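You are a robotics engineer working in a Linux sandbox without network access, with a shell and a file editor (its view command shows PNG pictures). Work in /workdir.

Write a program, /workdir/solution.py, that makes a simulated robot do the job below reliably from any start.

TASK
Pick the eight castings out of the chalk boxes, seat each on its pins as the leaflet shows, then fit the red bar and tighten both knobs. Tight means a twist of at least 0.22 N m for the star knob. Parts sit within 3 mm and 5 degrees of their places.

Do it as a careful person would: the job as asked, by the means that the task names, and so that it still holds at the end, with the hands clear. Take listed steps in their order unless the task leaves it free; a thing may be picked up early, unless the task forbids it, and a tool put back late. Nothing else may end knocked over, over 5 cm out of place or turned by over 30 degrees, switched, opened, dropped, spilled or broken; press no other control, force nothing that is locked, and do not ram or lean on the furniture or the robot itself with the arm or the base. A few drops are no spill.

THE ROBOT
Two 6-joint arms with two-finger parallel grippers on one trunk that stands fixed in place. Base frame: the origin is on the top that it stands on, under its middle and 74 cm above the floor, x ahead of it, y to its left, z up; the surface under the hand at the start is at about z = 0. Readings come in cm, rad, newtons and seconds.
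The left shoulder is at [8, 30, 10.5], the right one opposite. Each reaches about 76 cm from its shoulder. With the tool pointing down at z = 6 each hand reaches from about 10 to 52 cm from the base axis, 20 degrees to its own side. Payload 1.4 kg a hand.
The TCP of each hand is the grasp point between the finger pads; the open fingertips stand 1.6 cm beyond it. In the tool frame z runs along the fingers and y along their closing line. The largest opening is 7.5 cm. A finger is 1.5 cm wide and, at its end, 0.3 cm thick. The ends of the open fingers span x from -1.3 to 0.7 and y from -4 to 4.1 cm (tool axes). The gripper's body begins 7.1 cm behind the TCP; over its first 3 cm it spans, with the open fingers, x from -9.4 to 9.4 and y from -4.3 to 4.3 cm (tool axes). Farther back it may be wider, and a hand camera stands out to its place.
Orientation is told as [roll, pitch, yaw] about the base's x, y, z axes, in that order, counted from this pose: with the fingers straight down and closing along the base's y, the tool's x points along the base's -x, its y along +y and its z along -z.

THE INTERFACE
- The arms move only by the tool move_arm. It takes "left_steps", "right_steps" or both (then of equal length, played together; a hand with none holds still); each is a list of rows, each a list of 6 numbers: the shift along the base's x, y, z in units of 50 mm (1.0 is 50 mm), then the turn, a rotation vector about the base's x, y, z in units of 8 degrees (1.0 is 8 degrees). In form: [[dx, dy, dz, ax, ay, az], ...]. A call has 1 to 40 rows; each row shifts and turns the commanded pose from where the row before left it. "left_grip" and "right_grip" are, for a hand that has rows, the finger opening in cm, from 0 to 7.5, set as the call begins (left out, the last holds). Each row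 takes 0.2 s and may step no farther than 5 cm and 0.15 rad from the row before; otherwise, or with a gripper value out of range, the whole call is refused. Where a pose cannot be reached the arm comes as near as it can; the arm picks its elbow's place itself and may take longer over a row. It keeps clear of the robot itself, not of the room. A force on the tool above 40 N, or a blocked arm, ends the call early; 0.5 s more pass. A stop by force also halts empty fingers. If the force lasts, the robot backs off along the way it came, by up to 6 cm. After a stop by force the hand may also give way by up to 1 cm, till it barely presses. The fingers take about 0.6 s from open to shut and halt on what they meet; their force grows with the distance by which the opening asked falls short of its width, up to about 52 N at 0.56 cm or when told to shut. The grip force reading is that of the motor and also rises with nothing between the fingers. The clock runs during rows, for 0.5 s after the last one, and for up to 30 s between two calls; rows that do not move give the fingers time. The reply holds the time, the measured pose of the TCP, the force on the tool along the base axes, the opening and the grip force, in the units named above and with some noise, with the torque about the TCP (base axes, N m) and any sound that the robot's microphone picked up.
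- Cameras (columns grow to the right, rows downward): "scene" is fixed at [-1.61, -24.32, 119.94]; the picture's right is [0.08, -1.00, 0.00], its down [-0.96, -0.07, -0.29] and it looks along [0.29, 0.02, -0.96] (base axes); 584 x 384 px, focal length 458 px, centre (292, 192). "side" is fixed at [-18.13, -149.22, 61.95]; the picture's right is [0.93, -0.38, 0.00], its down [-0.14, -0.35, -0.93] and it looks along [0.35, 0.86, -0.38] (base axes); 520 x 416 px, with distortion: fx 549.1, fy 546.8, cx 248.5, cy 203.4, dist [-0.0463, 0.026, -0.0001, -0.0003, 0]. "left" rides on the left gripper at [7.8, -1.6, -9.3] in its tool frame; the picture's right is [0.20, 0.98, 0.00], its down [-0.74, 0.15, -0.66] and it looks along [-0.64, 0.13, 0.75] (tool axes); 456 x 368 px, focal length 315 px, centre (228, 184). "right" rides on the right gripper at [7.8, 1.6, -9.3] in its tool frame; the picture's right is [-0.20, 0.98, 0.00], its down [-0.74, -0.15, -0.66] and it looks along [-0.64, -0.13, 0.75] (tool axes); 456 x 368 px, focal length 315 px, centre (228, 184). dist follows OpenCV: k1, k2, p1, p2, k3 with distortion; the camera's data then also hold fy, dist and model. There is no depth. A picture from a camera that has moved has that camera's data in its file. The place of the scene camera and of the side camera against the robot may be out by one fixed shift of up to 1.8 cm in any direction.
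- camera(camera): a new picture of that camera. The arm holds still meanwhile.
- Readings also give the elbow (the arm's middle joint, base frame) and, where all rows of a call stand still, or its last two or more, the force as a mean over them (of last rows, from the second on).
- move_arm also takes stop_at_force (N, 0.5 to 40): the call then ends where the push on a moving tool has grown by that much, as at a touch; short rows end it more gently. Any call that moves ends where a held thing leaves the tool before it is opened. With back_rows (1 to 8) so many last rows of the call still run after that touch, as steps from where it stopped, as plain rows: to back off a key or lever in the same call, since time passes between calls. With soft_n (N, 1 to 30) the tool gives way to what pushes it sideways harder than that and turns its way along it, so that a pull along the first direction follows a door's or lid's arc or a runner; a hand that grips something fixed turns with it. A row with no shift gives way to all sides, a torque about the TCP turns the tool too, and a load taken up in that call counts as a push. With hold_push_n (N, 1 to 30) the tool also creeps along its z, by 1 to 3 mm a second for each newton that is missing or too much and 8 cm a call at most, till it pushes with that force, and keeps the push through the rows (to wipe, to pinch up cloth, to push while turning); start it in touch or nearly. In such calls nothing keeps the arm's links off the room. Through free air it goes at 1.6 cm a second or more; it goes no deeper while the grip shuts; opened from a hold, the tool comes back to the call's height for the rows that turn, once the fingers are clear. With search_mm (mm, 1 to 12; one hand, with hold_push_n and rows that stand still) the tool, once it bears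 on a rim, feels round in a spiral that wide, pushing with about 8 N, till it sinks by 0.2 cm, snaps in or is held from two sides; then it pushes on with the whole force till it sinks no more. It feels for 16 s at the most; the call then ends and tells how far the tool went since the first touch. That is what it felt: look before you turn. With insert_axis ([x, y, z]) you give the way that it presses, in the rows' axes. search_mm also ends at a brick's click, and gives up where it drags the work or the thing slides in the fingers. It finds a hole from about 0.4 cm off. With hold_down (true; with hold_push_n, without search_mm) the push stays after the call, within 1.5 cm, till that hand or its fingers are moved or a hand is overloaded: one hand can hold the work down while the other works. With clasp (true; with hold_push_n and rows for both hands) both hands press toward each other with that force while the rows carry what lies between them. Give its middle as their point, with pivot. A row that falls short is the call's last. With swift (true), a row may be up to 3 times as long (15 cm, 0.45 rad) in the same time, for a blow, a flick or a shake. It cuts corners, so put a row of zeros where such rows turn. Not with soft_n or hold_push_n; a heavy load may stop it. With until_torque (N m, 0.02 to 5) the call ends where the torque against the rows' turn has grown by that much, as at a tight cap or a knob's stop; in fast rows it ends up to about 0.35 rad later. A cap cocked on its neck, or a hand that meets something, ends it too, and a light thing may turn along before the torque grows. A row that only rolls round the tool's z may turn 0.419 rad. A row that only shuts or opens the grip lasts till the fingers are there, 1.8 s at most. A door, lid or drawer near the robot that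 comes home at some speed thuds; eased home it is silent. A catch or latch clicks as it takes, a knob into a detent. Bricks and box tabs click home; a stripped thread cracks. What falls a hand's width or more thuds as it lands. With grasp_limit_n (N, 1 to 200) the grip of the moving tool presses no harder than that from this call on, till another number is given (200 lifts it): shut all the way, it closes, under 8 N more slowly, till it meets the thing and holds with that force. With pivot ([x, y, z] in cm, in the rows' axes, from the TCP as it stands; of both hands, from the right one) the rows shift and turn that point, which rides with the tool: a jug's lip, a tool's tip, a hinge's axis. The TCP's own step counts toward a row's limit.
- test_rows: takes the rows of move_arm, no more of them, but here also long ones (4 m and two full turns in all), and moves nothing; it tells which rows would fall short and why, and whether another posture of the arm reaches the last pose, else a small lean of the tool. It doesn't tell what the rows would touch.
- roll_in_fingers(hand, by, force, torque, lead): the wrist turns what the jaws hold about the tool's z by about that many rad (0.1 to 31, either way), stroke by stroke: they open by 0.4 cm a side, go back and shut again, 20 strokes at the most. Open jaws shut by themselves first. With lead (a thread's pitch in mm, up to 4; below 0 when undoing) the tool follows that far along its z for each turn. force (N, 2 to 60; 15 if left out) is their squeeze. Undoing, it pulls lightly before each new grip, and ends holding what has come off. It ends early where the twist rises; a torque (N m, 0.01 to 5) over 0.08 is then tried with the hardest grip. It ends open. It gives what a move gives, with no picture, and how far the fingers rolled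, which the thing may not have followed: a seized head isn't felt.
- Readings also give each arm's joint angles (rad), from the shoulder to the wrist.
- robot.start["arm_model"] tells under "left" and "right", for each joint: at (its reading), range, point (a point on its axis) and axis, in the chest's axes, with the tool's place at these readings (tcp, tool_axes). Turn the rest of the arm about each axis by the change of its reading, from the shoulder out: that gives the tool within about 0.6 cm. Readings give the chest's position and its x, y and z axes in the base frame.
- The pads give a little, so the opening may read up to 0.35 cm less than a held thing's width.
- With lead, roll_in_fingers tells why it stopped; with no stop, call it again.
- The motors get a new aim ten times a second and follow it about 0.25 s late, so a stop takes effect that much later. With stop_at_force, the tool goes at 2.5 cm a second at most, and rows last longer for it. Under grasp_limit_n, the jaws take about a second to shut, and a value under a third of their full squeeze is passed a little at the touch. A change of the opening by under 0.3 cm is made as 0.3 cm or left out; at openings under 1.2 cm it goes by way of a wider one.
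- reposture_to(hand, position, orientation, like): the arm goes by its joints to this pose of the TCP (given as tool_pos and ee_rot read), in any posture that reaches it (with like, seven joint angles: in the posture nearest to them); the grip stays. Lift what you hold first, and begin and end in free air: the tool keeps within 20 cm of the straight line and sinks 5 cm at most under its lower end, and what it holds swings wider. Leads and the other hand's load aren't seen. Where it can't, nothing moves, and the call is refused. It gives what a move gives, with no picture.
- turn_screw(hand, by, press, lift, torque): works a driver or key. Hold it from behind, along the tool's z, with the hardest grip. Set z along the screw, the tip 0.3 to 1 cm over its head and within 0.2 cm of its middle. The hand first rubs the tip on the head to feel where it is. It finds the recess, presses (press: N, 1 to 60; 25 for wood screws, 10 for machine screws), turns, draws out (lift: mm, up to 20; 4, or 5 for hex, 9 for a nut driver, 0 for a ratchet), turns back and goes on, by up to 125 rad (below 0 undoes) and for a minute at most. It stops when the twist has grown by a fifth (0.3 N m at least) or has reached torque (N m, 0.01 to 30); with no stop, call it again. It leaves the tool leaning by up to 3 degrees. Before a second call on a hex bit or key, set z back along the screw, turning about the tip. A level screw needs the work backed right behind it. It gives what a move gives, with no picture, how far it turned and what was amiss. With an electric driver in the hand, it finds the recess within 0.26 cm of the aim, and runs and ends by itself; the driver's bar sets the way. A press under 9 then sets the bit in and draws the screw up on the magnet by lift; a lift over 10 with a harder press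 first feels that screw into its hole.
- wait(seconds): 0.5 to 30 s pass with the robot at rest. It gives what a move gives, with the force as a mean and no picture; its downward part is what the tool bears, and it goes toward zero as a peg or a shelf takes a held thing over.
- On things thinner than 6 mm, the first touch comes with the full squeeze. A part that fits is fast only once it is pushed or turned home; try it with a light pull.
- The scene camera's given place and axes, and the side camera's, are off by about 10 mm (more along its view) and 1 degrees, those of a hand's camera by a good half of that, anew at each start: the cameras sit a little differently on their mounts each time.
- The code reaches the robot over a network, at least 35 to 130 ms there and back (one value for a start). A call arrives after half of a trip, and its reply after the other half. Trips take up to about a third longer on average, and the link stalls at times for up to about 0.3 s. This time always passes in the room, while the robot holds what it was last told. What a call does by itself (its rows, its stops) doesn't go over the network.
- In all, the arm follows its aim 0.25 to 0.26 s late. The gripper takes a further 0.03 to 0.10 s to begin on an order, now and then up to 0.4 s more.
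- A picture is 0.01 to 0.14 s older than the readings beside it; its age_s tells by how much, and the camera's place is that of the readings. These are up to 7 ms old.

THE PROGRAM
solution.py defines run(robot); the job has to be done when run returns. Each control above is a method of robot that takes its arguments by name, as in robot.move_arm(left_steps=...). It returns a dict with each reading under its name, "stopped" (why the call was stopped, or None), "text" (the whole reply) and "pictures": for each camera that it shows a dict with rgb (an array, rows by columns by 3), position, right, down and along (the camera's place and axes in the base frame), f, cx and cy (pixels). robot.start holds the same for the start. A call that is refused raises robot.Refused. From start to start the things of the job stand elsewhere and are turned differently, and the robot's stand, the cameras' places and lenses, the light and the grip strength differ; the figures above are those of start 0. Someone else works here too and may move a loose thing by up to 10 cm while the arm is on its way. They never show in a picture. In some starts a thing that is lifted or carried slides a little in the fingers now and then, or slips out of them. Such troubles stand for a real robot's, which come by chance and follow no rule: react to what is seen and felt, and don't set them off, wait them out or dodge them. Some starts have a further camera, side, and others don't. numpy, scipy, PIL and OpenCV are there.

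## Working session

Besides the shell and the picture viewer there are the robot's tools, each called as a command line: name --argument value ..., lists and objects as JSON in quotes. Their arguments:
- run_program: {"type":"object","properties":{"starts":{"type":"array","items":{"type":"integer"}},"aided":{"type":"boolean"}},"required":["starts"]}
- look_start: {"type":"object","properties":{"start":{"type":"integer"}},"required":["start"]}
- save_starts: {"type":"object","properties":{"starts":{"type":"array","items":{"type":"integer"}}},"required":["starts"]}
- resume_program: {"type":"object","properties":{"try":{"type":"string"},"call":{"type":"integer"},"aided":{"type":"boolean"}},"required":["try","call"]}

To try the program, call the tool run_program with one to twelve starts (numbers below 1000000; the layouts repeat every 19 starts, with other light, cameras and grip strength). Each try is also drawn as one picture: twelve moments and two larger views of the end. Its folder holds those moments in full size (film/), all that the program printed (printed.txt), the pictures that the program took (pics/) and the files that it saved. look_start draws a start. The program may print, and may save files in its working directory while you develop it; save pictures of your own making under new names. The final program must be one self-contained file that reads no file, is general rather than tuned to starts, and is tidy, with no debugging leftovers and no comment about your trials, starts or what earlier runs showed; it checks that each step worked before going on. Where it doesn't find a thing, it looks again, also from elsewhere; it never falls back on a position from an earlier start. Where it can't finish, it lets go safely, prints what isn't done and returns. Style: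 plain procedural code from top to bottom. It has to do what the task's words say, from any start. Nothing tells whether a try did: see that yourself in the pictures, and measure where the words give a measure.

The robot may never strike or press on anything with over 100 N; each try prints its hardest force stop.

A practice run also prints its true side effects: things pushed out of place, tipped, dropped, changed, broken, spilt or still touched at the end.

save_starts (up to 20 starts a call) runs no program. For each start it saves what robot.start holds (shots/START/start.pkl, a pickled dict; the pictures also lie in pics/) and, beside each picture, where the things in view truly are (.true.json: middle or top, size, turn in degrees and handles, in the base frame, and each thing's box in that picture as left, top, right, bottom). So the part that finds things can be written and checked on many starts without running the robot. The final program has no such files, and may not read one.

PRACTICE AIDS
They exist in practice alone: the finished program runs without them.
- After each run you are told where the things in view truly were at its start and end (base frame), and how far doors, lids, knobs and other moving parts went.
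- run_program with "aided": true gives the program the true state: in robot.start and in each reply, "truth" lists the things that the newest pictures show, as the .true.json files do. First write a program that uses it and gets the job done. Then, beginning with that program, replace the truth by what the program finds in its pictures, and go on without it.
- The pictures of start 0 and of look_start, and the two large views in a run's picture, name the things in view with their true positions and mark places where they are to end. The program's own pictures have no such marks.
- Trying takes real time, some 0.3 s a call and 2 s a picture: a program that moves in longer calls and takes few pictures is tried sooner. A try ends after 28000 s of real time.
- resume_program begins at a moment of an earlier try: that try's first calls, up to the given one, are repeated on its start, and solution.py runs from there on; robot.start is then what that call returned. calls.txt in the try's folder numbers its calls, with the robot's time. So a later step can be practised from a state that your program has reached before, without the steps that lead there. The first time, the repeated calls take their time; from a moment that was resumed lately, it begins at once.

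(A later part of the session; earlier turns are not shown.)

run_program --starts '[112,113,114,115,116,117,118,119,120,121,122,123]' --aided true

```text
start 112: the program ran to its end; ended at 1689 s after 721 calls; force stops 0; side effects: none; picture: runs/020_start112/film.png
truly, at the start (base frame, cm): left-hand steering arm middle [40.6, -13.8, 1.0], turned -111.0 degrees; right-hand hub carrier middle [25.0, 57.9, 1.0], turned -168.0 degrees; drop link middle [-0.8, 51.1, 1.0], turned 26.0 degrees; right-hand caliper bracket middle [14.4, 5.5, 1.0], turned -159.0 degrees; left-hand caliper bracket middle [51.4, 57.7, 1.0], turned -74.0 degrees; wishbone middle [36.5, 3.5, 1.0], turned -64.0 degrees; right-hand steering arm middle [29.7, 78.2, 1.0], turned -55.0 degrees; left-hand hub carrier middle [20.3, -9.7, 1.0], turned -49.0 degrees; keeper bar middle [43.5, 29.6, 1.2], turned -90.0 degrees; star knob middle [39.9, 58.1, 1.4], turned 138.0 degrees; star knob middle [51.8, 2.5, 1.4], turned 167.0 degrees; pin jig leaflet middle [60.9, 29.6, 13.3], turned -93.0 degrees; tape measure middle [63.5, -26.0, 3.3], turned -60.0 degrees
truly, at the end (base frame, cm): left-hand steering arm middle [32.6, 40.8, 2.8], turned -90.0 degrees; right-hand hub carrier middle [32.6, 33.6, 2.8], turned -91.0 degrees; drop link middle [32.7, 26.4, 2.8], turned -90.0 degrees; right-hand caliper bracket middle [32.7, 19.2, 2.8], turned -90.0 degrees; left-hand caliper bracket middle [21.3, 40.8, 2.8], turned 90.0 degrees; wishbone middle [21.6, 33.6, 2.8], turned 90.0 degrees; right-hand steering arm middle [21.3, 26.4, 2.8], turned 90.0 degrees; left-hand hub carrier middle [21.4, 19.2, 2.8], turned 90.0 degrees; keeper bar middle [27.0, 30.0, 5.0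], turned -90.0 degrees; star knob middle [27.0, 45.8, 6.0], turned -175.0 degrees; star knob middle [27.0, 14.2, 6.0], turned -60.0 degrees
Done: castings seated, bar fitted, both knobs tight.

start 113: the program ran to its end; ended at 4395 s after 2067 calls; force stops 0; side effects: none; picture: runs/020_start113/film.png
truly, at the start (base frame, cm): left-hand steering arm middle [26.5, -55.3, 1.0], turned 108.0 degrees; right-hand hub carrier middle [13.3, 0.3, 1.0], turned 42.0 degrees; drop link middle [40.3, 17.6, 1.0], turned 11.0 degrees; right-hand caliper bracket middle [30.5, -38.5, 1.0], turned -58.0 degrees; left-hand caliper bracket middle [21.9, 19.2, 1.0], turned -92.0 degrees; wishbone middle [45.0, -39.8, 1.0], turned 90.0 degrees; right-hand steering arm middle [29.6, 35.1, 1.0], turned -77.0 degrees; left-hand hub carrier middle [15.8, -42.7, 1.0], turned -94.0 degrees; keeper bar middle [48.3, -9.0, 1.2], turned -92.0 degrees; star knob middle [33.2, 14.3, 1.4], turned -107.0 degrees; star knob middle [56.4, -49.6, 1.4], turned 143.0 degrees; pin jig leaflet middle [65.5, -17.2, 13.3], turned -87.0 degrees; calculator middle [66.5, 41.0, 1.0], turned -102.0 degrees
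truly, at the end (base frame, cm): left-hand steering arm middle [28.5, -1.9, 2.2], turned 80.0 degrees; right-hand hub carrier middle [37.6, -11.4, 2.8], turned -90.0 degrees; drop link middle [37.7, -18.6, 2.8], turned -90.0 degrees; right-hand caliper bracket middle [37.7, -25.8, 2.8], turned -90.0 degrees; left-hand caliper bracket middle [26.8, -45.3, 1.0], turned 141.0 degrees; wishbone middle [26.6, -11.4, 2.8], turned 90.0 degrees; right-hand steering arm middle [26.4, -18.6, 2.8], turned 90.0 degrees; left-hand hub carrier middle [26.4, -25.8, 2.8], turned 90.0 degrees; keeper bar middle [48.3, -9.0, 1.2], turned -92.0 degrees; star knob middle [33.2, 14.3, 1.4], turned -107.0 degrees; star knob middle [56.4, -49.6, 1.4], turned 143.0 degrees
Not done: far steering arm, near caliper bracket, red bar, left knob, right knob

start 114: the program ran to its end; ended at 1648 s after 680 calls; force stops 0; side effects: none; picture: runs/020_start114/film.png
truly, at the start (base frame, cm): left-hand steering arm middle [35.5, -70.9, 1.0], turned -126.0 degrees; right-hand hub carrier middle [8.8, -13.2, 1.0], turned -136.0 degrees; drop link middle [29.6, 23.8, 1.0], turned -66.0 degrees; right-hand caliper bracket middle [13.3, -53.4, 1.0], turned 97.0 degrees; left-hand caliper bracket middle [32.9, 2.0, 1.0], turned -108.0 degrees; wishbone middle [45.4, -49.8, 1.0], turned 66.0 degrees; right-hand steering arm middle [11.7, 15.3, 1.0], turned -167.0 degrees; left-hand hub carrier middle [50.8, -72.1, 1.0], turned -7.0 degrees; keeper bar middle [50.5, -19.4, 1.2], turned -90.0 degrees; star knob middle [50.0, 12.3, 1.4], turned 14.0 degrees; star knob middle [63.4, -58.9, 1.4], turned 2.0 degrees; calculator middle [66.5, 31.0, 1.0], turned -102.0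 degrees
truly, at the end (base frame, cm): left-hand steering arm middle [37.6, -14.2, 2.8], turned -90.0 degrees; right-hand hub carrier middle [41.2, -17.8, 2.2], turned -82.0 degrees; drop link middle [37.7, -28.6, 2.8], turned -90.0 degrees; right-hand caliper bracket middle [37.7, -35.8, 2.8], turned -90.0 degrees; left-hand caliper bracket middle [26.3, -14.2, 2.8], turned 91.0 degrees; wishbone middle [26.7, -21.4, 2.8], turned 90.0 degrees; right-hand steering arm middle [26.4, -28.6, 2.8], turned 90.0 degrees; left-hand hub carrier middle [26.4, -35.9, 2.8], turned 90.0 degrees; keeper bar middle [50.5, -19.4, 1.2], turned -90.0 degrees; star knob middle [50.0, 12.3, 1.4], turned 14.0 degrees; star knob middle [63.4, -58.9, 1.4], turned 2.0 degrees
Not done: far hub carrier, red bar, left knob, right knob

start 115: the program ran to its end; ended at 1440 s after 649 calls; force stops 0; side effects: none; picture: runs/020_start115/film.png
truly, at the start (base frame, cm): left-hand steering arm middle [26.4, -60.5, 1.0], turned 120.0 degrees; right-hand hub carrier middle [13.1, -13.8, 1.0], turned -16.0 degrees; drop link middle [47.5, 15.2, 1.0], turned 165.0 degrees; right-hand caliper bracket middle [17.0, -47.1, 1.0], turned 106.0 degrees; left-hand caliper bracket middle [45.1, -1.8, 1.0], turned 72.0 degrees; wishbone middle [54.3, -50.2, 1.0], turned -71.0 degrees; right-hand steering arm middle [9.0, 10.3, 1.0], turned 0.0 degrees; left-hand hub carrier middle [7.7, -63.1, 1.0], turned -151.0 degrees; keeper bar middle [47.9, -26.5, 1.2], turned -93.0 degrees; star knob middle [37.8, 7.0, 1.4], turned 147.0 degrees; star knob middle [46.4, -68.8, 1.4], turned 44.0 degrees; pin jig leaflet middle [65.0, -19.0, 13.3], turned -91.0 degrees; calculator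 middle [66.5, 31.0, 1.0], turned -102.0 degrees
truly, at the end (base frame, cm): left-hand steering arm middle [37.7, -14.2, 2.8], turned -90.0 degrees; right-hand hub carrier middle [37.6, -21.4, 2.8], turned -90.0 degrees; drop link middle [37.7, -28.6, 2.8], turned -90.0 degrees; right-hand caliper bracket middle [37.7, -35.8, 2.8], turned -90.0 degrees; left-hand caliper bracket middle [26.3, -14.2, 2.8], turned 90.0 degrees; wishbone middle [26.7, -21.4, 2.8], turned 90.0 degrees; right-hand steering arm middle [26.3, -28.6, 2.8], turned 90.0 degrees; left-hand hub carrier middle [26.4, -35.8, 2.8], turned 90.0 degrees; keeper bar middle [32.0, -25.1, 5.0], turned -90.0 degrees; star knob middle [32.0, -9.2, 6.0], turned 120.0 degrees; star knob middle [32.0, -40.8, 6.0], turned 58.0 degrees
Done: castings seated, bar fitted, both knobs tight.

start 116: the program ran to its end; ended at 1585 s after 669 calls; force stops 0; side effects: none; picture: runs/020_start116/film.png
truly, at the start (base frame, cm): left-hand steering arm middle [44.0, -63.0, 1.0], turned 89.0 degrees; right-hand hub carrier middle [4.7, -12.2, 1.0], turned 85.0 degrees; drop link middle [49.4, 16.4, 1.0], turned -91.0 degrees; right-hand caliper bracket middle [8.4, -62.0, 1.0], turned 105.0 degrees; left-hand caliper bracket middle [31.8, 4.1, 1.0], turned 34.0 degrees; wishbone middle [31.2, -62.6, 1.0], turned -173.0 degrees; right-hand steering arm middle [16.3, 11.1, 1.0], turned 66.0 degrees; left-hand hub carrier middle [29.9, -49.2, 1.0], turned -12.0 degrees; keeper bar middle [48.7, -32.6, 1.2], turned -90.0 degrees; star knob middle [60.9, 2.9, 1.4], turned 85.0 degrees; star knob middle [52.9, -56.5, 1.4], turned 111.0 degrees; calculator middle [66.5, 31.0, 1.0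], turned -102.0 degrees
truly, at the end (base frame, cm): left-hand steering arm middle [37.7, -14.2, 2.8], turned -90.0 degrees; right-hand hub carrier middle [37.6, -21.4, 2.8], turned -90.0 degrees; drop link middle [37.7, -28.6, 2.8], turned -90.0 degrees; right-hand caliper bracket middle [37.7, -35.8, 2.8], turned -90.0 degrees; left-hand caliper bracket middle [26.3, -14.2, 2.8], turned 90.0 degrees; wishbone middle [26.6, -21.4, 2.8], turned 90.0 degrees; right-hand steering arm middle [26.3, -28.6, 2.8], turned 90.0 degrees; left-hand hub carrier middle [26.4, -35.8, 2.8], turned 90.0 degrees; keeper bar middle [32.0, -24.9, 5.0], turned 90.0 degrees; star knob middle [32.0, -9.2, 6.0], turned -62.0 degrees; star knob middle [32.0, -40.8, 6.0], turned 62.0 degrees
Done: castings seated, bar fitted, both knobs tight.

start 117: the program ran to its end; ended at 3152 s after 1326 calls; force stops 0; side effects: none; picture: runs/020_start117/film.png
truly, at the start (base frame, cm): left-hand steering arm middle [57.3, -21.1, 1.0], turned -175.0 degrees; right-hand hub carrier middle [9.7, 11.4, 1.0], turned -149.0 degrees; drop link middle [47.5, 49.7, 1.0], turned 154.0 degrees; right-hand caliper bracket middle [17.5, -13.2, 1.0], turned -105.0 degrees; left-hand caliper bracket middle [32.6, 39.1, 1.0], turned -64.0 degrees; wishbone middle [46.8, -28.8, 1.0], turned 161.0 degrees; right-hand steering arm middle [22.9, 60.3, 1.0], turned 21.0 degrees; left-hand hub carrier middle [35.5, -15.5, 1.0], turned 138.0 degrees; keeper bar middle [48.9, 16.1, 1.2], turned -85.0 degrees; star knob middle [37.4, 54.6, 1.4], turned 3.0 degrees; star knob middle [47.1, -7.4, 1.4], turned 49.0 degrees; pin jig leaflet middle [64.6, 12.6, 13.3], turned -92.0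 degrees; tape measure middle [68.5, -46.0, 3.3], turned -60.0 degrees
truly, at the end (base frame, cm): left-hand steering arm middle [37.7, 20.8, 2.8], turned -90.0 degrees; right-hand hub carrier middle [37.6, 13.6, 2.8], turned -89.0 degrees; drop link middle [37.7, 6.4, 2.8], turned -90.0 degrees; right-hand caliper bracket middle [37.7, -0.8, 2.8], turned -90.0 degrees; left-hand caliper bracket middle [26.3, 20.7, 2.8], turned 90.0 degrees; wishbone middle [26.7, 13.6, 2.8], turned 90.0 degrees; right-hand steering arm middle [26.3, 6.4, 2.8], turned 90.0 degrees; left-hand hub carrier middle [26.4, -0.8, 2.8], turned 90.0 degrees; keeper bar middle [32.1, 10.0, 5.0], turned -90.0 degrees; star knob middle [27.5, 20.9, 4.7], turned 64.0 degrees; star knob middle [32.0, 25.8, 6.0], turned 75.0 degrees
Not done: right knob

start 118: the program ran to its end; ended at 1883 s after 791 calls; force stops 0; side effects: none; picture: runs/020_start118/film.png
truly, at the start (base frame, cm): left-hand steering arm middle [27.4, -43.0, 1.0], turned 166.0 degrees; right-hand hub carrier middle [14.3, 14.9, 1.0], turned 26.0 degrees; drop link middle [32.4, 48.3, 1.0], turned 177.0 degrees; right-hand caliper bracket middle [37.7, -28.9, 1.0], turned 68.0 degrees; left-hand caliper bracket middle [37.6, 18.7, 1.0], turned -46.0 degrees; wishbone middle [38.0, -38.6, 1.0], turned 96.0 degrees; right-hand steering arm middle [21.5, 42.4, 1.0], turned 131.0 degrees; left-hand hub carrier middle [14.6, -47.1, 1.0], turned -141.0 degrees; keeper bar middle [49.4, -3.3, 1.2], turned -91.0 degrees; star knob middle [40.1, 38.6, 1.4], turned 107.0 degrees; star knob middle [52.4, -30.3, 1.4], turned -66.0 degrees; calculator middle [66.5, 51.0, 1.0], turned -102.0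 degrees; pin jig leaflet middle [64.7, -0.4, 13.3], turned -91.0 degrees
truly, at the end (base frame, cm): left-hand steering arm middle [37.6, 5.8, 2.8], turned -90.0 degrees; right-hand hub carrier middle [37.6, -1.3, 2.8], turned -90.0 degrees; drop link middle [37.7, -8.6, 2.8], turned -90.0 degrees; right-hand caliper bracket middle [37.7, -15.8, 2.8], turned -90.0 degrees; left-hand caliper bracket middle [26.3, 5.8, 2.8], turned 90.0 degrees; wishbone middle [26.6, -1.4, 2.8], turned 90.0 degrees; right-hand steering arm middle [26.4, -8.6, 2.8], turned 90.0 degrees; left-hand hub carrier middle [26.4, -15.8, 2.8], turned 90.0 degrees; keeper bar middle [32.0, -5.1, 5.0], turned -90.0 degrees; star knob middle [32.0, 10.8, 6.0], turned -61.0 degrees; star knob middle [32.0, -20.8, 6.0], turned 166.0 degrees
Done: castings seated, bar fitted, both knobs tight.

start 119: the program ran to its end; ended at 1961 s after 829 calls; force stops 0; side effects: none; picture: runs/020_start119/film.png
truly, at the start (base frame, cm): left-hand steering arm middle [23.6, -12.0, 1.0], turned -86.0 degrees; right-hand hub carrier middle [32.5, 43.0, 1.0], turned -84.0 degrees; drop link middle [21.6, 66.5, 1.0], turned 27.0 degrees; right-hand caliper bracket middle [24.6, -3.5, 1.0], turned -85.0 degrees; left-hand caliper bracket middle [38.8, 51.1, 1.0], turned 94.0 degrees; wishbone middle [59.5, -7.3, 1.0], turned 107.0 degrees; right-hand steering arm middle [21.3, 53.5, 1.0], turned 28.0 degrees; left-hand hub carrier middle [22.3, -31.5, 1.0], turned 134.0 degrees; keeper bar middle [42.4, 12.4, 1.2], turned -90.0 degrees; star knob middle [38.0, -19.4, 1.4], turned -25.0 degrees; tape measure middle [63.5, -36.0, 3.3], turned -60.0 degrees
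truly, at the end (base frame, cm): left-hand steering arm middle [32.6, 30.8, 2.8], turned -90.0 degrees; right-hand hub carrier middle [32.7, 23.6, 2.8], turned -90.0 degrees; drop link middle [32.7, 16.4, 2.8], turned -90.0 degrees; right-hand caliper bracket middle [32.7, 9.2, 2.8], turned -90.0 degrees; left-hand caliper bracket middle [21.3, 30.8, 2.8], turned 90.0 degrees; wishbone middle [21.7, 23.6, 2.8], turned 90.0 degrees; right-hand steering arm middle [21.4, 16.4, 2.8], turned 90.0 degrees; left-hand hub carrier middle [21.4, 9.2, 2.8], turned 90.0 degrees; keeper bar middle [27.0, 19.9, 5.0], turned 90.0 degrees; star knob middle [27.0, 35.8, 6.0], turned 165.0 degrees; star knob middle [27.0, 4.2, 6.0], turned -17.0 degrees
Done: castings seated, bar fitted, both knobs tight.

start 120: the program ran to its end; ended at 1697 s after 734 calls; force stops 0; side effects: none; picture: runs/020_start120/film.png
truly, at the start (base frame, cm): left-hand steering arm middle [41.5, -34.0, 1.0], turned 105.0 degrees; right-hand hub carrier middle [45.0, 28.2, 1.0], turned 87.0 degrees; drop link middle [9.8, 7.5, 1.0], turned -21.0 degrees; right-hand caliper bracket middle [25.3, -45.7, 1.0], turned -169.0 degrees; left-hand caliper bracket middle [32.0, 20.2, 1.0], turned 31.0 degrees; wishbone middle [22.8, -34.6, 1.0], turned -96.0 degrees; right-hand steering arm middle [23.6, 31.8, 1.0], turned 110.0 degrees; left-hand hub carrier middle [5.3, -45.7, 1.0], turned 46.0 degrees; keeper bar middle [45.6, -4.8, 1.2], turned -84.0 degrees; star knob middle [22.1, 12.6, 1.4], turned -172.0 degrees; star knob middle [44.0, -45.3, 1.4], turned -82.0 degrees; pin jig leaflet middle [60.9, -10.0, 13.3], turned -90.0 degrees; calculator middle [61.5, 46.0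, 1.0], turned -102.0 degrees; tape measure middle [63.5, -66.0, 3.3], turned -60.0 degrees
truly, at the end (base frame, cm): left-hand steering arm middle [32.6, 0.8, 2.8], turned -90.0 degrees; right-hand hub carrier middle [32.6, -6.4, 2.8], turned -90.0 degrees; drop link middle [32.7, -13.6, 2.8], turned -90.0 degrees; right-hand caliper bracket middle [32.7, -20.8, 2.8], turned -90.0 degrees; left-hand caliper bracket middle [21.3, 0.8, 2.8], turned 90.0 degrees; wishbone middle [21.6, -6.4, 2.8], turned 90.0 degrees; right-hand steering arm middle [21.4, -13.6, 2.8], turned 91.0 degrees; left-hand hub carrier middle [21.4, -20.8, 2.8], turned 90.0 degrees; keeper bar middle [27.0, -10.1, 5.0], turned -90.0 degrees; star knob middle [27.0, 5.8, 6.0], turned 87.0 degrees; star knob middle [27.0, -25.8, 6.0], turned 48.0 degrees
Done: castings seated, bar fitted, both knobs tight.

start 121: the program ran to its end; ended at 1612 s after 681 calls; force stops 0; side effects: none; picture: runs/020_start121/film.png
truly, at the start (base frame, cm): left-hand steering arm middle [41.1, -43.8, 1.0], turned 86.0 degrees; right-hand hub carrier middle [14.1, 14.7, 1.0], turned 118.0 degrees; drop link middle [29.8, 32.1, 1.0], turned -53.0 degrees; right-hand caliper bracket middle [23.6, -15.0, 1.0], turned 78.0 degrees; left-hand caliper bracket middle [45.0, 30.5, 1.0], turned 106.0 degrees; wishbone middle [21.7, -35.4, 1.0], turned 70.0 degrees; right-hand steering arm middle [20.7, 48.6, 1.0], turned -165.0 degrees; left-hand hub carrier middle [53.2, -26.6, 1.0], turned 3.0 degrees; keeper bar middle [47.7, 1.4, 1.2], turned -89.0 degrees; star knob middle [48.5, 38.9, 1.4], turned 92.0 degrees; star knob middle [41.2, -21.0, 1.4], turned 118.0 degrees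; pin jig leaflet middle [66.4, 11.3, 13.3], turned -92.0 degrees; tape measure middle [68.5, -51.0, 3.3], turned -60.0 degrees; calculator middle [66.5, 61.0, 1.0], turned -102.0 degrees
truly, at the end (base frame, cm): left-hand steering arm middle [37.7, 15.8, 2.8], turned -90.0 degrees; right-hand hub carrier middle [37.6, 8.6, 2.8], turned -90.0 degrees; drop link middle [37.7, 1.4, 2.8], turned -90.0 degrees; right-hand caliper bracket middle [37.7, -5.8, 2.8], turned -90.0 degrees; left-hand caliper bracket middle [26.2, 15.8, 2.8], turned 90.0 degrees; wishbone middle [26.7, 8.6, 2.8], turned 90.0 degrees; right-hand steering arm middle [26.3, 1.4, 2.8], turned 90.0 degrees; left-hand hub carrier middle [26.4, -5.8, 2.8], turned 91.0 degrees; keeper bar middle [31.9, 4.9, 5.0], turned -90.0 degrees; star knob middle [32.0, 20.8, 6.0], turned 132.0 degrees; star knob middle [32.0, -10.8, 6.0], turned -59.0 degrees
Done: castings seated, bar fitted, both knobs tight.

start 122: the program ran to its end; ended at 3341 s after 1542 calls; force stops 0; side effects: none; picture: runs/020_start122/film.png
truly, at the start (base frame, cm): left-hand steering arm middle [42.6, -52.4, 1.0], turned -41.0 degrees; right-hand hub carrier middle [54.2, 23.4, 1.0], turned -24.0 degrees; drop link middle [41.9, 26.9, 1.0], turned 6.0 degrees; right-hand caliper bracket middle [14.1, -42.1, 1.0], turned 91.0 degrees; left-hand caliper bracket middle [13.9, 0.5, 1.0], turned -40.0 degrees; wishbone middle [60.4, -48.9, 1.0], turned -59.0 degrees; right-hand steering arm middle [24.2, 28.9, 1.0], turned -146.0 degrees; left-hand hub carrier middle [28.4, -49.0, 1.0], turned 50.0 degrees; keeper bar middle [49.8, -6.3, 1.2], turned 95.0 degrees; star knob middle [22.6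, 10.3, 1.4], turned 77.0 degrees; star knob middle [41.6, -36.3, 1.4], turned 104.0 degrees; calculator middle [66.5, 41.0, 1.0], turned -102.0 degrees
truly, at the end (base frame, cm): left-hand steering arm middle [37.6, -4.1, 2.8], turned -90.0 degrees; right-hand hub carrier middle [37.6, -11.4, 2.8], turned -90.0 degrees; drop link middle [36.2, -23.1, 2.2], turned -118.0 degrees; right-hand caliper bracket middle [13.5, 9.0, 1.0], turned 45.0 degrees; left-hand caliper bracket middle [26.3, -4.2, 2.8], turned 90.0 degrees; wishbone middle [26.6, -11.4, 2.8], turned 90.0 degrees; right-hand steering arm middle [26.4, -18.6, 2.8], turned 90.0 degrees; left-hand hub carrier middle [26.4, -25.8, 2.8], turned 90.0 degrees; keeper bar middle [49.8, -6.3, 1.2], turned 95.0 degrees; star knob middle [22.6, 10.3, 1.4], turned 77.0 degrees; star knob middle [41.6, -36.3, 1.4], turned 104.0 degrees
Not done: drop link, far caliper bracket, red bar, left knob, right knob

start 123: the program ran to its end; ended at 1619 s after 704 calls; force stops 0; side effects: none; picture: runs/020_start123/film.png
truly, at the start (base frame, cm): left-hand steering arm middle [33.6, -20.0, 1.0], turned -173.0 degrees; right-hand hub carrier middle [9.9, 51.3, 1.0], turned -91.0 degrees; drop link middle [47.4, 64.7, 1.0], turned -96.0 degrees; right-hand caliper bracket middle [15.0, -1.9, 1.0], turned 137.0 degrees; left-hand caliper bracket middle [37.3, 55.5, 1.0], turned -62.0 degrees; wishbone middle [44.9, -4.0, 1.0], turned 43.0 degrees; right-hand steering arm middle [14.7, 64.8, 1.0], turned 63.0 degrees; left-hand hub carrier middle [18.9, -26.9, 1.0], turned -127.0 degrees; keeper bar middle [50.4, 27.2, 1.2], turned -90.0 degrees; star knob middle [60.9, 50.9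, 1.4], turned -176.0 degrees; star knob middle [29.1, -9.4, 1.4], turned -42.0 degrees; tape measure middle [68.5, -31.0, 3.3], turned -60.0 degrees
truly, at the end (base frame, cm): left-hand steering arm middle [37.7, 35.8, 2.8], turned -90.0 degrees; right-hand hub carrier middle [37.6, 28.6, 2.8], turned -90.0 degrees; drop link middle [37.7, 21.4, 2.8], turned -90.0 degrees; right-hand caliper bracket middle [37.7, 14.2, 2.8], turned -90.0 degrees; left-hand caliper bracket middle [26.3, 35.8, 2.8], turned 90.0 degrees; wishbone middle [26.6, 28.6, 2.8], turned 90.0 degrees; right-hand steering arm middle [26.4, 21.4, 2.8], turned 91.0 degrees; left-hand hub carrier middle [26.4, 14.2, 2.8], turned 90.0 degrees; keeper bar middle [31.9, 25.1, 5.0], turned -90.0 degrees; star knob middle [32.0, 40.8, 6.0], turned -136.0 degrees; star knob middle [32.0, 9.2, 6.0], turned 44.0 degrees
Done: castings seated, bar fitted, both knobs tight.
```

```bash
cd /workdir && ls && cat build.sh && wc -l src/*.py && ls runs | tail -30
```

```text
V.pkl
a1.py
a2.py
a3.py
a4.py
ba.py
ba2.pkl
ba2.py
ba3.py
ba4.py
best.pkl
build.sh
cal.py
dev.py
dv.py
e1.py
e2.py
e3.py
e4.py
e5.py
ed.py
fing.py
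fing2.py
found.pkl
hooks.py
kc.pkl
kin.py
ks.pkl
lint.py
p1.txt
p2.txt
pics
pl.py
probeL.pkl
rand.pkl
rand.txt
resume.txt
rows.pkl
runs
shots
sm.sh
sol.py
sol_bg.py
solution.py
src
src_011
start0
t7.py
t_243.py
t_243b.py
t_all.py
t_app.py
t_bias.py
t_body.py
t_c107.py
t_cal.py
t_cases.py
t_ch.py
t_chroma.py
t_col.py
t_dist.py
t_ev.py
t_f2.py
t_fall.py
t_fr.py
t_hand.py
t_k.py
t_kc.py
t_kh.py
t_kh2.py
t_knob.py
t_kr.py
t_kr2.py
t_kr3.py
t_ks.py
t_ks2.py
t_ks3.py
t_kz.py
t_load.py
t_loc.py
t_mv.py
t_near.py
t_plan.py
t_probe.py
t_probe2.py
t_r2.py
t_rand.py
t_right.py
t_sc2.py
t_scene.py
t_show.py
t_sk.py
t_v.py
t_wb.py
truth.py
v
views.pkl
vis.py
x1.py
x2.py
x3.py
x4.py
x5.py
#!/bin/bash
# ./build.sh [extra.py] : sol.py = the program; solution.py = program + tracing (+ experiment)
cd /workdir; cat src/*.py > sol.py; cat sol.py hooks.py $1 > solution.py; python -m pyflakes sol.py 2>/dev/null; python -c "import sol"
   135 src/00_head.py
    96 src/10_geom.py
   115 src/20_edges.py
   204 src/30_models.py
   216 src/40_find.py
   296 src/50_arm.py
   151 src/60_see.py
   161 src/65_things.py
   121 src/70_plan.py
   132 src/75_fallen.py
   211 src/80_handle.py
   137 src/82_right.py
   105 src/85_knob.py
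   105 src/90_run.py
  2185 total
018_start237
018_start238
018_start239
018_start242
018_start243
018_start246
019_start248
019_start249
019_start250
019_start251
019_start252
019_start255
019_start258
019_start259
019_start260
019_start262
019_start263
019_start264
020_start112
020_start113
020_start114
020_start115
020_start116
020_start117
020_start118
020_start119
020_start120
020_start121
020_start122
020_start123
```

```bash
cd /workdir && cat sm.sh && ./sm.sh 20 113 114 117 122 | cut -c1-260 | head -150
```

```text
#!/bin/bash
# sm.sh RUN START... : drop/recover summary
r=$1; shift
for s in "$@"; do echo "== $s"; grep -aE "DROPPED|recover|pics [0-9]|set_upright|STOPPED|Traceback|note_setback" runs/0${r}_start$s/log.txt | grep -v "torque grew" | sed -e 's/  */ /g' -e 's/; the commanded.*//' -e 's/skew=<[^>]*yaw \([-0-9.]*\) tilt \([0-9.]*\)>/sk\1,\2/' | cut -c1-${W:-170} | head -${N:-40}; done
== 113
 39 137.8 DROPPED far steering arm jig <30.81 -6.73 6.38 yaw 13.6 tilt 3.8>
 39 137.8 recover far steering arm <30.81 -6.73 0.00 yaw 13.6 tilt 0.0> 18.00
 47 151.9 pics 13 found True [30.34 -7.34 3.28] 67 TRUE [30.9, -6.7, 3.4] y-76 t69
 48 151.9 set_upright far steering arm {side=right grip=<-4.19 -0.39 0.85 yaw -30.0 tilt 60.0> sk0.0,0.0 width=2.69 cost=6.25 stand=<25.35 5.67 1.73 yaw 165.0 tilt 25.0>}
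 56 185.7 STOPPED stopped in row 29 (right hand): the held thing left the tool
 72 222.3 pics 19 found True [28.45 -2.52 2.02] 0 TRUE [28.7, -2.0, 2.2] y78 t0
 77 239.5 recover far steering arm <28.83 -2.11 1.02 yaw 166.7 tilt 0.5> 0.00
 87 263.5 pics 26 found True [28.4 -2.57 1.98] 0 TRUE [28.7, -2.0, 2.2] y78 t0
 219 606.1 DROPPED drop link table <46.16 27.03 8.54 yaw 74.7 tilt 67.2>
 219 606.1 recover drop link <46.16 27.03 0.00 yaw 74.7 tilt 0.0> 18.00
 229 631.4 pics 73 found True [46.68 32.37 0.79] 0 TRUE [45.9, 32.8, 1.0] y10 t0
 235 650.5 note_setback drop link {side=left grip=14 spot=<16.00 6.00 0.00 yaw 75.0 tilt 0.0> turn=0.00 spare=2.00}
 316 795.2 DROPPED near caliper bracket table <39.88 21.28 8.28 yaw 15.5 tilt 78.1>
 316 795.2 recover near caliper bracket <39.88 21.28 0.00 yaw 15.5 tilt 0.0> 18.00
 324 811.4 pics 101 found True [43.41 25.86 0.89] 1 TRUE [43.0, 26.2, 1.0] y-43 t0
 412 993.6 note_setback near caliper bracket {side=left grip=14 spot=None turn=0.00 spare=2.00}
 488 1150.8 note_setback near caliper bracket {side=left grip=16 spot=None turn=0.00 spare=2.00}
 592 1341.5 note_setback near caliper bracket {side=left grip=1 spot=None turn=0.00 spare=2.00}
 613 1386.4 STOPPED stopped in row 9 (left hand): the held thing left the tool
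 615 1389.5 recover near caliper bracket <26.88 19.87 0.00 yaw 94.7 tilt 0.0> 18.00
 626 1405.0 pics 174 found True [23.68 22.13 1.64] 89 TRUE [23.3, 22.1, 1.8] y65 t90
 627 1405.0 set_upright near caliper bracket {side=left grip=<-0.10 -1.83 1.00 yaw -30.0 tilt 90.0> sk0.0,0.0 width=2.00 cost=4.77 stand=<39.81 18.49 1.50 yaw -105.0 tilt
 638 1437.7 STOPPED stopped in row 6 (left hand): the held thing left the tool
 651 1456.2 pics 180 found True [18.92 15.89 0.81] 179 TRUE [18.6, 15.8, 1.0] y122 t180
 660 1484.3 pics 184 found True [18.81 15.77 1.01] 179 TRUE [18.6, 15.8, 1.0] y122 t180
 661 1484.3 set_upright near caliper bracket {side=left grip=<5.20 -1.28 -0.17 yaw 152.0 tilt 30.0> sk0.0,0.0 width=2.20 cost=28.21 stand=<39.64 18.74 3.17 yaw 75.0 tilt 
 683 1538.6 pics 190 found True [39.38 17.66 2.67] 89 TRUE [38.9, 18.0, 2.9] y33 t90
 684 1538.6 set_upright near caliper bracket {side=left grip=<2.11 0.27 1.00 yaw 45.0 tilt 90.0> sk0.0,0.0 width=2.00 cost=5.04 stand=<39.90 21.30 1.82 yaw 165.0 tilt 36.
 706 1594.1 pics 196 found True [39.12 20.59 0.96] 1 TRUE [38.8, 20.9, 1.0] y87 t0
 769 1729.7 note_setback near caliper bracket {side=left grip=13 spot=None turn=0.00 spare=2.00}
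 827 1839.6 note_setback near caliper bracket {side=left grip=18 spot=None turn=0.00 spare=2.00}
 914 2019.7 note_setback near caliper bracket {side=right grip=14 spot=None turn=0.00 spare=2.00}
 995 2170.7 note_setback near caliper bracket {side=right grip=12 spot=None turn=0.00 spare=2.00}
1051 2276.2 note_setback near caliper bracket {side=right grip=16 spot=None turn=0.00 spare=2.00}
1118 2412.6 DROPPED near steering arm table <19.06 -50.97 6.52 yaw 74.7 tilt 67.6>
1118 2412.6 recover near steering arm <19.06 -50.97 0.00 yaw 74.7 tilt 0.0> 18.00
1126 2427.6 pics 301 found True [ 21.08 -48.77 0.93] 0 TRUE [22.0, -48.1, 1.0] y5 t0
1162 2503.5 DROPPED near hub carrier table <46.31 20.74 4.81 yaw 165.0 tilt 66.2>
1162 2503.5 recover near hub carrier <46.31 20.74 0.00 yaw 165.0 tilt 0.0> 18.00
1172 2528.5 pics 314 found True [47.81 22.58 0.82] 0 TRUE [47.4, 23.2, 1.0] y76 t0
== 114
 79 207.8 DROPPED far hub carrier jig <39.93 -18.72 6.94 yaw 3.6 tilt 11.1>
 79 207.8 recover far hub carrier <39.93 -18.72 0.00 yaw 3.6 tilt 0.0> 18.00
 87 221.6 pics 25 found True [ 40.86 -18.31 1.98] 0 TRUE [41.2, -17.8, 2.2] y-82 t0
 92 239.2 recover far hub carrier <41.06 -18.48 0.98 yaw 6.6 tilt 0.8> 0.00
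 100 254.5 pics 32 found True [ 40.89 -18.32 1.95] 0 TRUE [41.2, -17.8, 2.2] y-82 t0
 205 547.0 DROPPED drop link table <30.90 -50.80 5.46 yaw -75.2 tilt 67.5>
 205 547.0 recover drop link <30.90 -50.80 0.00 yaw -75.2 tilt 0.0> 18.00
 213 562.6 pics 72 found True [ 32.18 -52.08 0.83] 2 TRUE [32.9, -51.5, 1.0] y159 t0
 251 646.6 DROPPED far caliper bracket table <24.96 14.96 5.52 yaw 135.1 tilt 67.5>
 251 646.6 recover far caliper bracket <24.96 14.96 0.00 yaw 135.1 tilt 0.0> 18.00
 262 676.2 pics 85 found True [24.8 16.9 0.93] 1 TRUE [24.8, 17.0, 1.0] y56 t0
 342 834.1 DROPPED wishbone table <15.90 5.93 9.76 yaw 134.7 tilt 77.8>
 342 834.1 recover wishbone <15.90 5.93 0.00 yaw 134.7 tilt 0.0> 18.00
 353 862.0 pics 110 found True [13.58 8.82 2.14] 25 TRUE [13.6, 8.8, 2.2] y35 t23
 362 892.1 pics 114 found True [13.58 8.71 2.07] 22 TRUE [13.6, 8.8, 2.2] y35 t23
 363 892.1 set_upright wishbone {side=left grip=<-0.14 -0.00 1.67 yaw 180.0 tilt 15.0> sk0.0,0.0 width=3.77 cost=2.35 stand=<19.81 -2.19 1.31 yaw 45.0 tilt 12.0>}
 385 941.4 pics 121 found True [18.73 -3.14 0.81] 0 TRUE [18.8, -3.0, 1.0] y-44 t0
 463 1123.7 DROPPED near steering arm jig <27.92 -36.00 6.87 yaw -146.5 tilt 14.2>
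 463 1123.7 recover near steering arm <27.92 -36.00 0.00 yaw -146.5 tilt 0.0> 18.00
 471 1140.7 pics 144 found True [ 29.87 -40.99 1.95] 179 TRUE [30.3, -40.5, 2.2] y-78 t180
 472 1140.7 set_upright near steering arm {side=right grip=<5.14 -1.85 -0.01 yaw -8.0 tilt 45.0> sk0.0,0.0 width=2.39 cost=10.26 stand=<30.30 -54.11 4.61 yaw -165.0 tilt 
 494 1197.6 pics 150 found True [ 24.43 -54.48 0.81] 177 TRUE [25.0, -54.0, 1.0] y-101 t180
 502 1222.5 pics 154 found True [ 24.39 -54.55 0.81] 176 TRUE [25.0, -54.0, 1.0] y-101 t180
 503 1222.5 set_upright near steering arm {side=right grip=<4.88 -2.34 -0.01 yaw -48.0 tilt 45.0> sk15.0,0.0 width=2.40 cost=21.94 stand=<39.39 -51.42 4.53 yaw -105.0 til
 526 1280.3 pics 160 found True [ 34.94 -55.43 1.05] 96 TRUE [35.5, -54.7, 1.1] y-137 t90
 535 1310.3 pics 164 found True [ 34.93 -55.41 1.05] 93 TRUE [35.5, -54.7, 1.1] y-137 t90
 536 1310.3 set_upright near steering arm {side=right grip=<-0.39 1.16 1.00 yaw -15.0 tilt 90.0> sk0.0,0.0 width=2.00 cost=5.20 stand=<27.56 -54.02 1.72 yaw 75.0 tilt 36.
 557 1364.3 pics 170 found True [ 28.26 -54.32 0.91] 1 TRUE [28.8, -53.8, 1.0] y-10 t0
== 117
 85 221.4 DROPPED far hub carrier table <34.16 -26.92 8.91 yaw -15.0 tilt 69.9>
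 85 221.4 recover far hub carrier <34.16 -26.92 0.00 yaw -15.0 tilt 0.0> 18.00
 94 243.6 pics 24 found True [ 39.41 -31.23 0.73] 178 TRUE [39.9, -31.5, 1.0] y109 t180
 103 273.4 pics 28 found True [ 39.46 -31.29 0.82] 178 TRUE [39.9, -31.5, 1.0] y109 t180
 104 273.4 set_upright far hub carrier {side=right grip=<-0.35 0.69 -0.17 yaw -165.0 tilt 30.0> sk0.0,0.0 width=4.16 cost=30.21 stand=<39.93 -24.90 4.79 yaw 75.0 tilt 78.
 127 330.2 pics 34 found True [ 39.73 -22.19 0.77] 178 TRUE [40.3, -22.5, 1.0] y27 t180
 128 330.2 set_upright far hub carrier {side=right grip=<-0.37 0.76 -0.17 yaw 15.0 tilt 30.0> sk0.0,0.0 width=4.27 cost=29.20 stand=<39.71 -42.83 4.01 yaw 75.0 tilt 78.0>
 149 385.9 pics 40 found True [ 39.95 -43.23 2.5 ] 91 TRUE [40.4, -43.5, 2.7] y-44 t90
 150 385.9 set_upright far hub carrier {side=right grip=<-0.73 0.30 1.00 yaw -60.0 tilt 90.0> sk0.0,0.0 width=2.00 cost=5.04 stand=<36.87 -36.66 2.16 yaw 15.0 tilt 36.0>}
 161 420.4 STOPPED stopped in row 11 (right hand): the held thing left the tool
 174 442.1 pics 46 found True [ 35.8 -28.34 0.7 ] 178 TRUE [36.3, -28.6, 1.0] y81 t180
 182 467.0 pics 50 found True [ 35.79 -28.36 0.8 ] 179 TRUE [36.3, -28.6, 1.0] y81 t180
 183 467.0 set_upright far hub carrier {side=right grip=<-0.33 1.05 -0.17 yaw 135.0 tilt 30.0> sk0.0,0.0 width=4.49 cost=30.52 stand=<33.22 -42.44 3.85 yaw -45.0 tilt 78.
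 206 523.6 pics 56 found True [ 36.46 -44.3 0.78] 179 TRUE [36.9, -44.5, 1.0] y-160 t180
 207 523.6 set_upright far hub carrier {side=right grip=<0.42 0.38 -0.17 yaw -45.0 tilt 30.0> sk0.0,0.0 width=4.39 cost=28.49 stand=<39.90 -35.27 4.25 yaw 45.0 tilt 78.0>
 229 582.9 pics 62 found True [ 39.79 -36.09 2.39] 89 TRUE [40.3, -36.4, 2.6] y26 t90
 230 582.9 set_upright far hub carrier {side=right grip=<0.39 -0.17 1.00 yaw 15.0 tilt 90.0> sk0.0,0.0 width=2.00 cost=5.06 stand=<36.14 -27.01 2.14 yaw -105.0 tilt 46.0>
 251 636.0 pics 68 found True [ 36.6 -27.09 0.83] 1 TRUE [37.2, -27.3, 1.0] y-177 t0
 327 792.2 note_setback drop link {side=left grip=14 spot=<22.00 36.00 0.00 yaw -75.0 tilt 0.0> turn=0.00 spare=2.00}
 341 810.8 note_setback drop link {side=left grip=12 spot=<22.00 36.00 0.00 yaw 105.0 tilt 0.0> turn=0.00 spare=2.00}
 355 829.1 note_setback drop link {side=left grip=15 spot=<22.00 36.00 0.00 yaw -75.0 tilt 0.0> turn=0.00 spare=2.00}
 381 881.1 recover drop link <22.30 36.42 0.37 yaw 105.4 tilt 1.4> 0.00
 391 909.7 pics 107 found False [24.88 39.1 2.09] 13 TRUE [24.9, 38.6, 2.1] y72 t14
 400 953.0 recover drop link <24.31 39.39 0.00 yaw 163.4 tilt 0.0> 0.00
 410 980.8 pics 114 found True [24.88 39.13 1.97] 13 TRUE [24.9, 38.6, 2.1] y72 t14
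 411 980.8 set_upright drop link {side=left grip=<-0.06 0.00 1.67 yaw 180.0 tilt 15.0> sk0.0,0.0 width=1.65 cost=2.02 stand=<36.51 48.49 1.14 yaw -45.0 tilt 12.0>}
 435 1040.8 pics 121 found True [36.39 48.11 0.77] 0 TRUE [36.3, 47.7, 1.0] y-140 t0
 449 1077.3 DROPPED drop link jig <35.22 7.67 7.78 yaw 13.8 tilt 19.4>
 449 1077.3 recover drop link <35.22 7.67 0.00 yaw 13.8 tilt 0.0> 18.00
 457 1092.8 pics 128 found True [35.79 10.27 2.18] 176 TRUE [36.1, 10.0, 2.2] y98 t180
 458 1092.8 set_upright drop link {side=left grip=<-0.06 0.00 -0.27 yaw 180.0 tilt 15.0> sk0.0,0.0 width=1.65 cost=35.40 stand=<39.49 35.84 2.09 yaw -157.0 tilt 3.8>}
 481 1143.8 pics 134 found True [39.61 35.85 0.86] 178 TRUE [39.6, 35.6, 1.0] y113 t180
 482 1143.8 set_upright drop link {side=left grip=<4.00 -0.00 -0.30 yaw 155.0 tilt 0.0> sk0.0,0.0 width=3.00 cost=32.92 stand=<40.23 36.49 2.08 yaw 67.7 tilt 1.9>}
 505 1194.5 pics 140 found True [40.04 36.33 0.68] 177 TRUE [40.1, 36.1, 1.0] y-21 t180
 506 1194.5 set_upright drop link {side=left grip=<0.20 -0.01 -0.30 yaw 0.0 tilt 0.0> sk0.0,0.0 width=1.63 cost=31.35 stand=<39.76 36.47 2.08 yaw 113.5 tilt 2.6>}
 528 1244.6 pics 146 found True [39.48 36.63 0.66] 178 TRUE [39.5, 36.4, 1.0] y1 t180
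 529 1244.6 set_upright drop link {side=left grip=<3.97 0.05 -0.30 yaw 25.0 tilt 0.0> sk0.0,0.0 width=3.11 cost=32.79 stand=<40.35 42.39 2.07 yaw 46.0 tilt 1.5>}
 550 1289.7 pics 152 found True [41.19 41.41 1.07] 88 TRUE [41.3, 41.1, 1.3] y-137 t90
 551 1289.7 set_upright drop link {side=left grip=<-3.74 0.97 1.00 yaw -15.0 tilt 90.0> sk0.0,0.0 width=2.00 cost=7.25 stand=<39.66 41.21 1.82 yaw 105.0 tilt 46.0>}
 573 1343.8 pics 158 found True [39.7 41.45 0.79] 1 TRUE [39.7, 41.1, 1.0] y32 t0
== 122
 64 172.0 DROPPED far hub carrier jig <37.94 -11.04 8.39 yaw -3.9 tilt 21.0>
 64 172.0 recover far hub carrier <37.94 -11.04 0.00 yaw -3.9 tilt 0.0> 18.00
 73 192.7 pics 21 found True [44.99 -7.53 2.42] 158 TRUE [45.5, -6.6, 2.8] y71 t164
 81 219.6 pics 25 found True [45.09 -6.25 2.87] 162 TRUE [45.5, -6.6, 2.8] y71 t164
 82 219.6 set_upright far hub carrier {side=left grip=<-0.40 0.28 -0.01 yaw -155.0 tilt 45.0> sk0.0,20.0 width=4.64 cost=30.48 stand=<40.34 17.23 3.11 yaw 135.0 tilt 78.0
 105 278.7 pics 31 found True [40.12 18.18 2.66] 90 TRUE [40.7, 17.7, 2.7] y-15 t90
 106 278.7 set_upright far hub carrier {side=left grip=<-0.73 0.30 1.00 yaw -60.0 tilt 90.0> sk0.0,0.0 width=2.00 cost=4.92 stand=<36.36 11.78 2.16 yaw -45.0 tilt 36.0>}
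 127 333.3 pics 37 found True [36.1 13.15 1.15] 2 TRUE [36.7, 12.7, 1.0] y-150 t0
 198 461.7 DROPPED drop link jig <33.34 -21.07 7.14 yaw 29.6 tilt 22.6>
 198 461.7 recover drop link <33.34 -21.07 0.00 yaw 29.6 tilt 0.0> 18.00
 206 477.9 pics 59 found True [ 35.53 -22.78 2.14] 6 TRUE [36.0, -23.0, 2.2] y-119 t0
 211 495.9 recover drop link <35.41 -22.57 1.15 yaw -28.7 tilt 6.7> 0.00
 219 510.4 pics 66 found True [ 35.57 -22.79 2.17] 3 TRUE [36.0, -23.0, 2.2] y-119 t0
 325 802.3 DROPPED far caliper bracket table <42.93 14.96 5.68 yaw 104.9 tilt 71.1>
 325 802.3 recover far caliper bracket <42.93 14.96 0.00 yaw 104.9 tilt 0.0> 18.00
 334 826.5 pics 106 found True [44.72 16.12 0.92] 2 TRUE [45.2, 15.8, 1.0] y22 t0
 422 1012.5 note_setback far caliper bracket {side=right grip=4 spot=None turn=0.00 spare=2.00}
 496 1161.7 note_setback far caliper bracket {side=right grip=6 spot=None turn=0.00 spare=2.00}
 562 1303.0 note_setback far caliper bracket {side=right grip=2 spot=None turn=0.00 spare=2.00}
 636 1459.9 note_setback far caliper bracket {side=right grip=3 spot=None turn=0.00 spare=2.00}
 717 1616.9 note_setback far caliper bracket {side=right grip=6 spot=None turn=0.00 spare=2.00}
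 825 1826.2 note_setback far caliper bracket {side=right grip=4 spot=None turn=0.00 spare=2.00}
 891 1963.7 DROPPED near caliper bracket table <45.80 24.19 5.95 yaw 74.7 tilt 67.5>
 891 1963.7 recover near caliper bracket <45.80 24.19 0.00 yaw 74.7 tilt 0.0> 18.00
 899 1981.1 pics 243 found True [44.11 29.6 0.59] 179 TRUE [44.7, 28.9, 1.0] y-164 t180
 907 2005.7 pics 247 found True [44.03 29.63 0.66] 178 TRUE [44.7, 28.9, 1.0] y-164 t180
 908 2005.7 set_upright near caliper bracket {side=left grip=<-4.42 -1.48 -0.17 yaw -143.0 tilt 30.0> sk0.0,0.0 width=2.28 cost=26.35 stand=<42.58 29.29 2.91 yaw 135.0 ti
 929 2056.9 pics 253 found True [42.89 29.79 1.54] 89 TRUE [43.6, 29.0, 1.8] y-19 t90
 930 2056.9 set_upright near caliper bracket {side=left grip=<-3.63 -1.26 0.55 yaw 37.0 tilt 60.0> sk0.0,0.0 width=2.88 cost=5.46 stand=<42.52 30.07 1.94 yaw -15.0 tilt 2
 951 2107.7 pics 259 found True [43.31 31.94 0.75] 0 TRUE [44.0, 31.1, 1.0] y-98 t0
1062 2320.8 DROPPED near steering arm table <42.77 -54.31 8.72 yaw -104.9 tilt 82.4>
1062 2320.8 recover near steering arm <42.77 -54.31 0.00 yaw -104.9 tilt 0.0> 18.00
1071 2344.4 pics 290 found True [ 48.9 -64.87 0.79] 1 TRUE [48.5, -64.9, 1.0] y-98 t0
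1334 2901.4 note_setback far caliper bracket {side=right grip=2 spot=None turn=0.00 spare=2.00}
```

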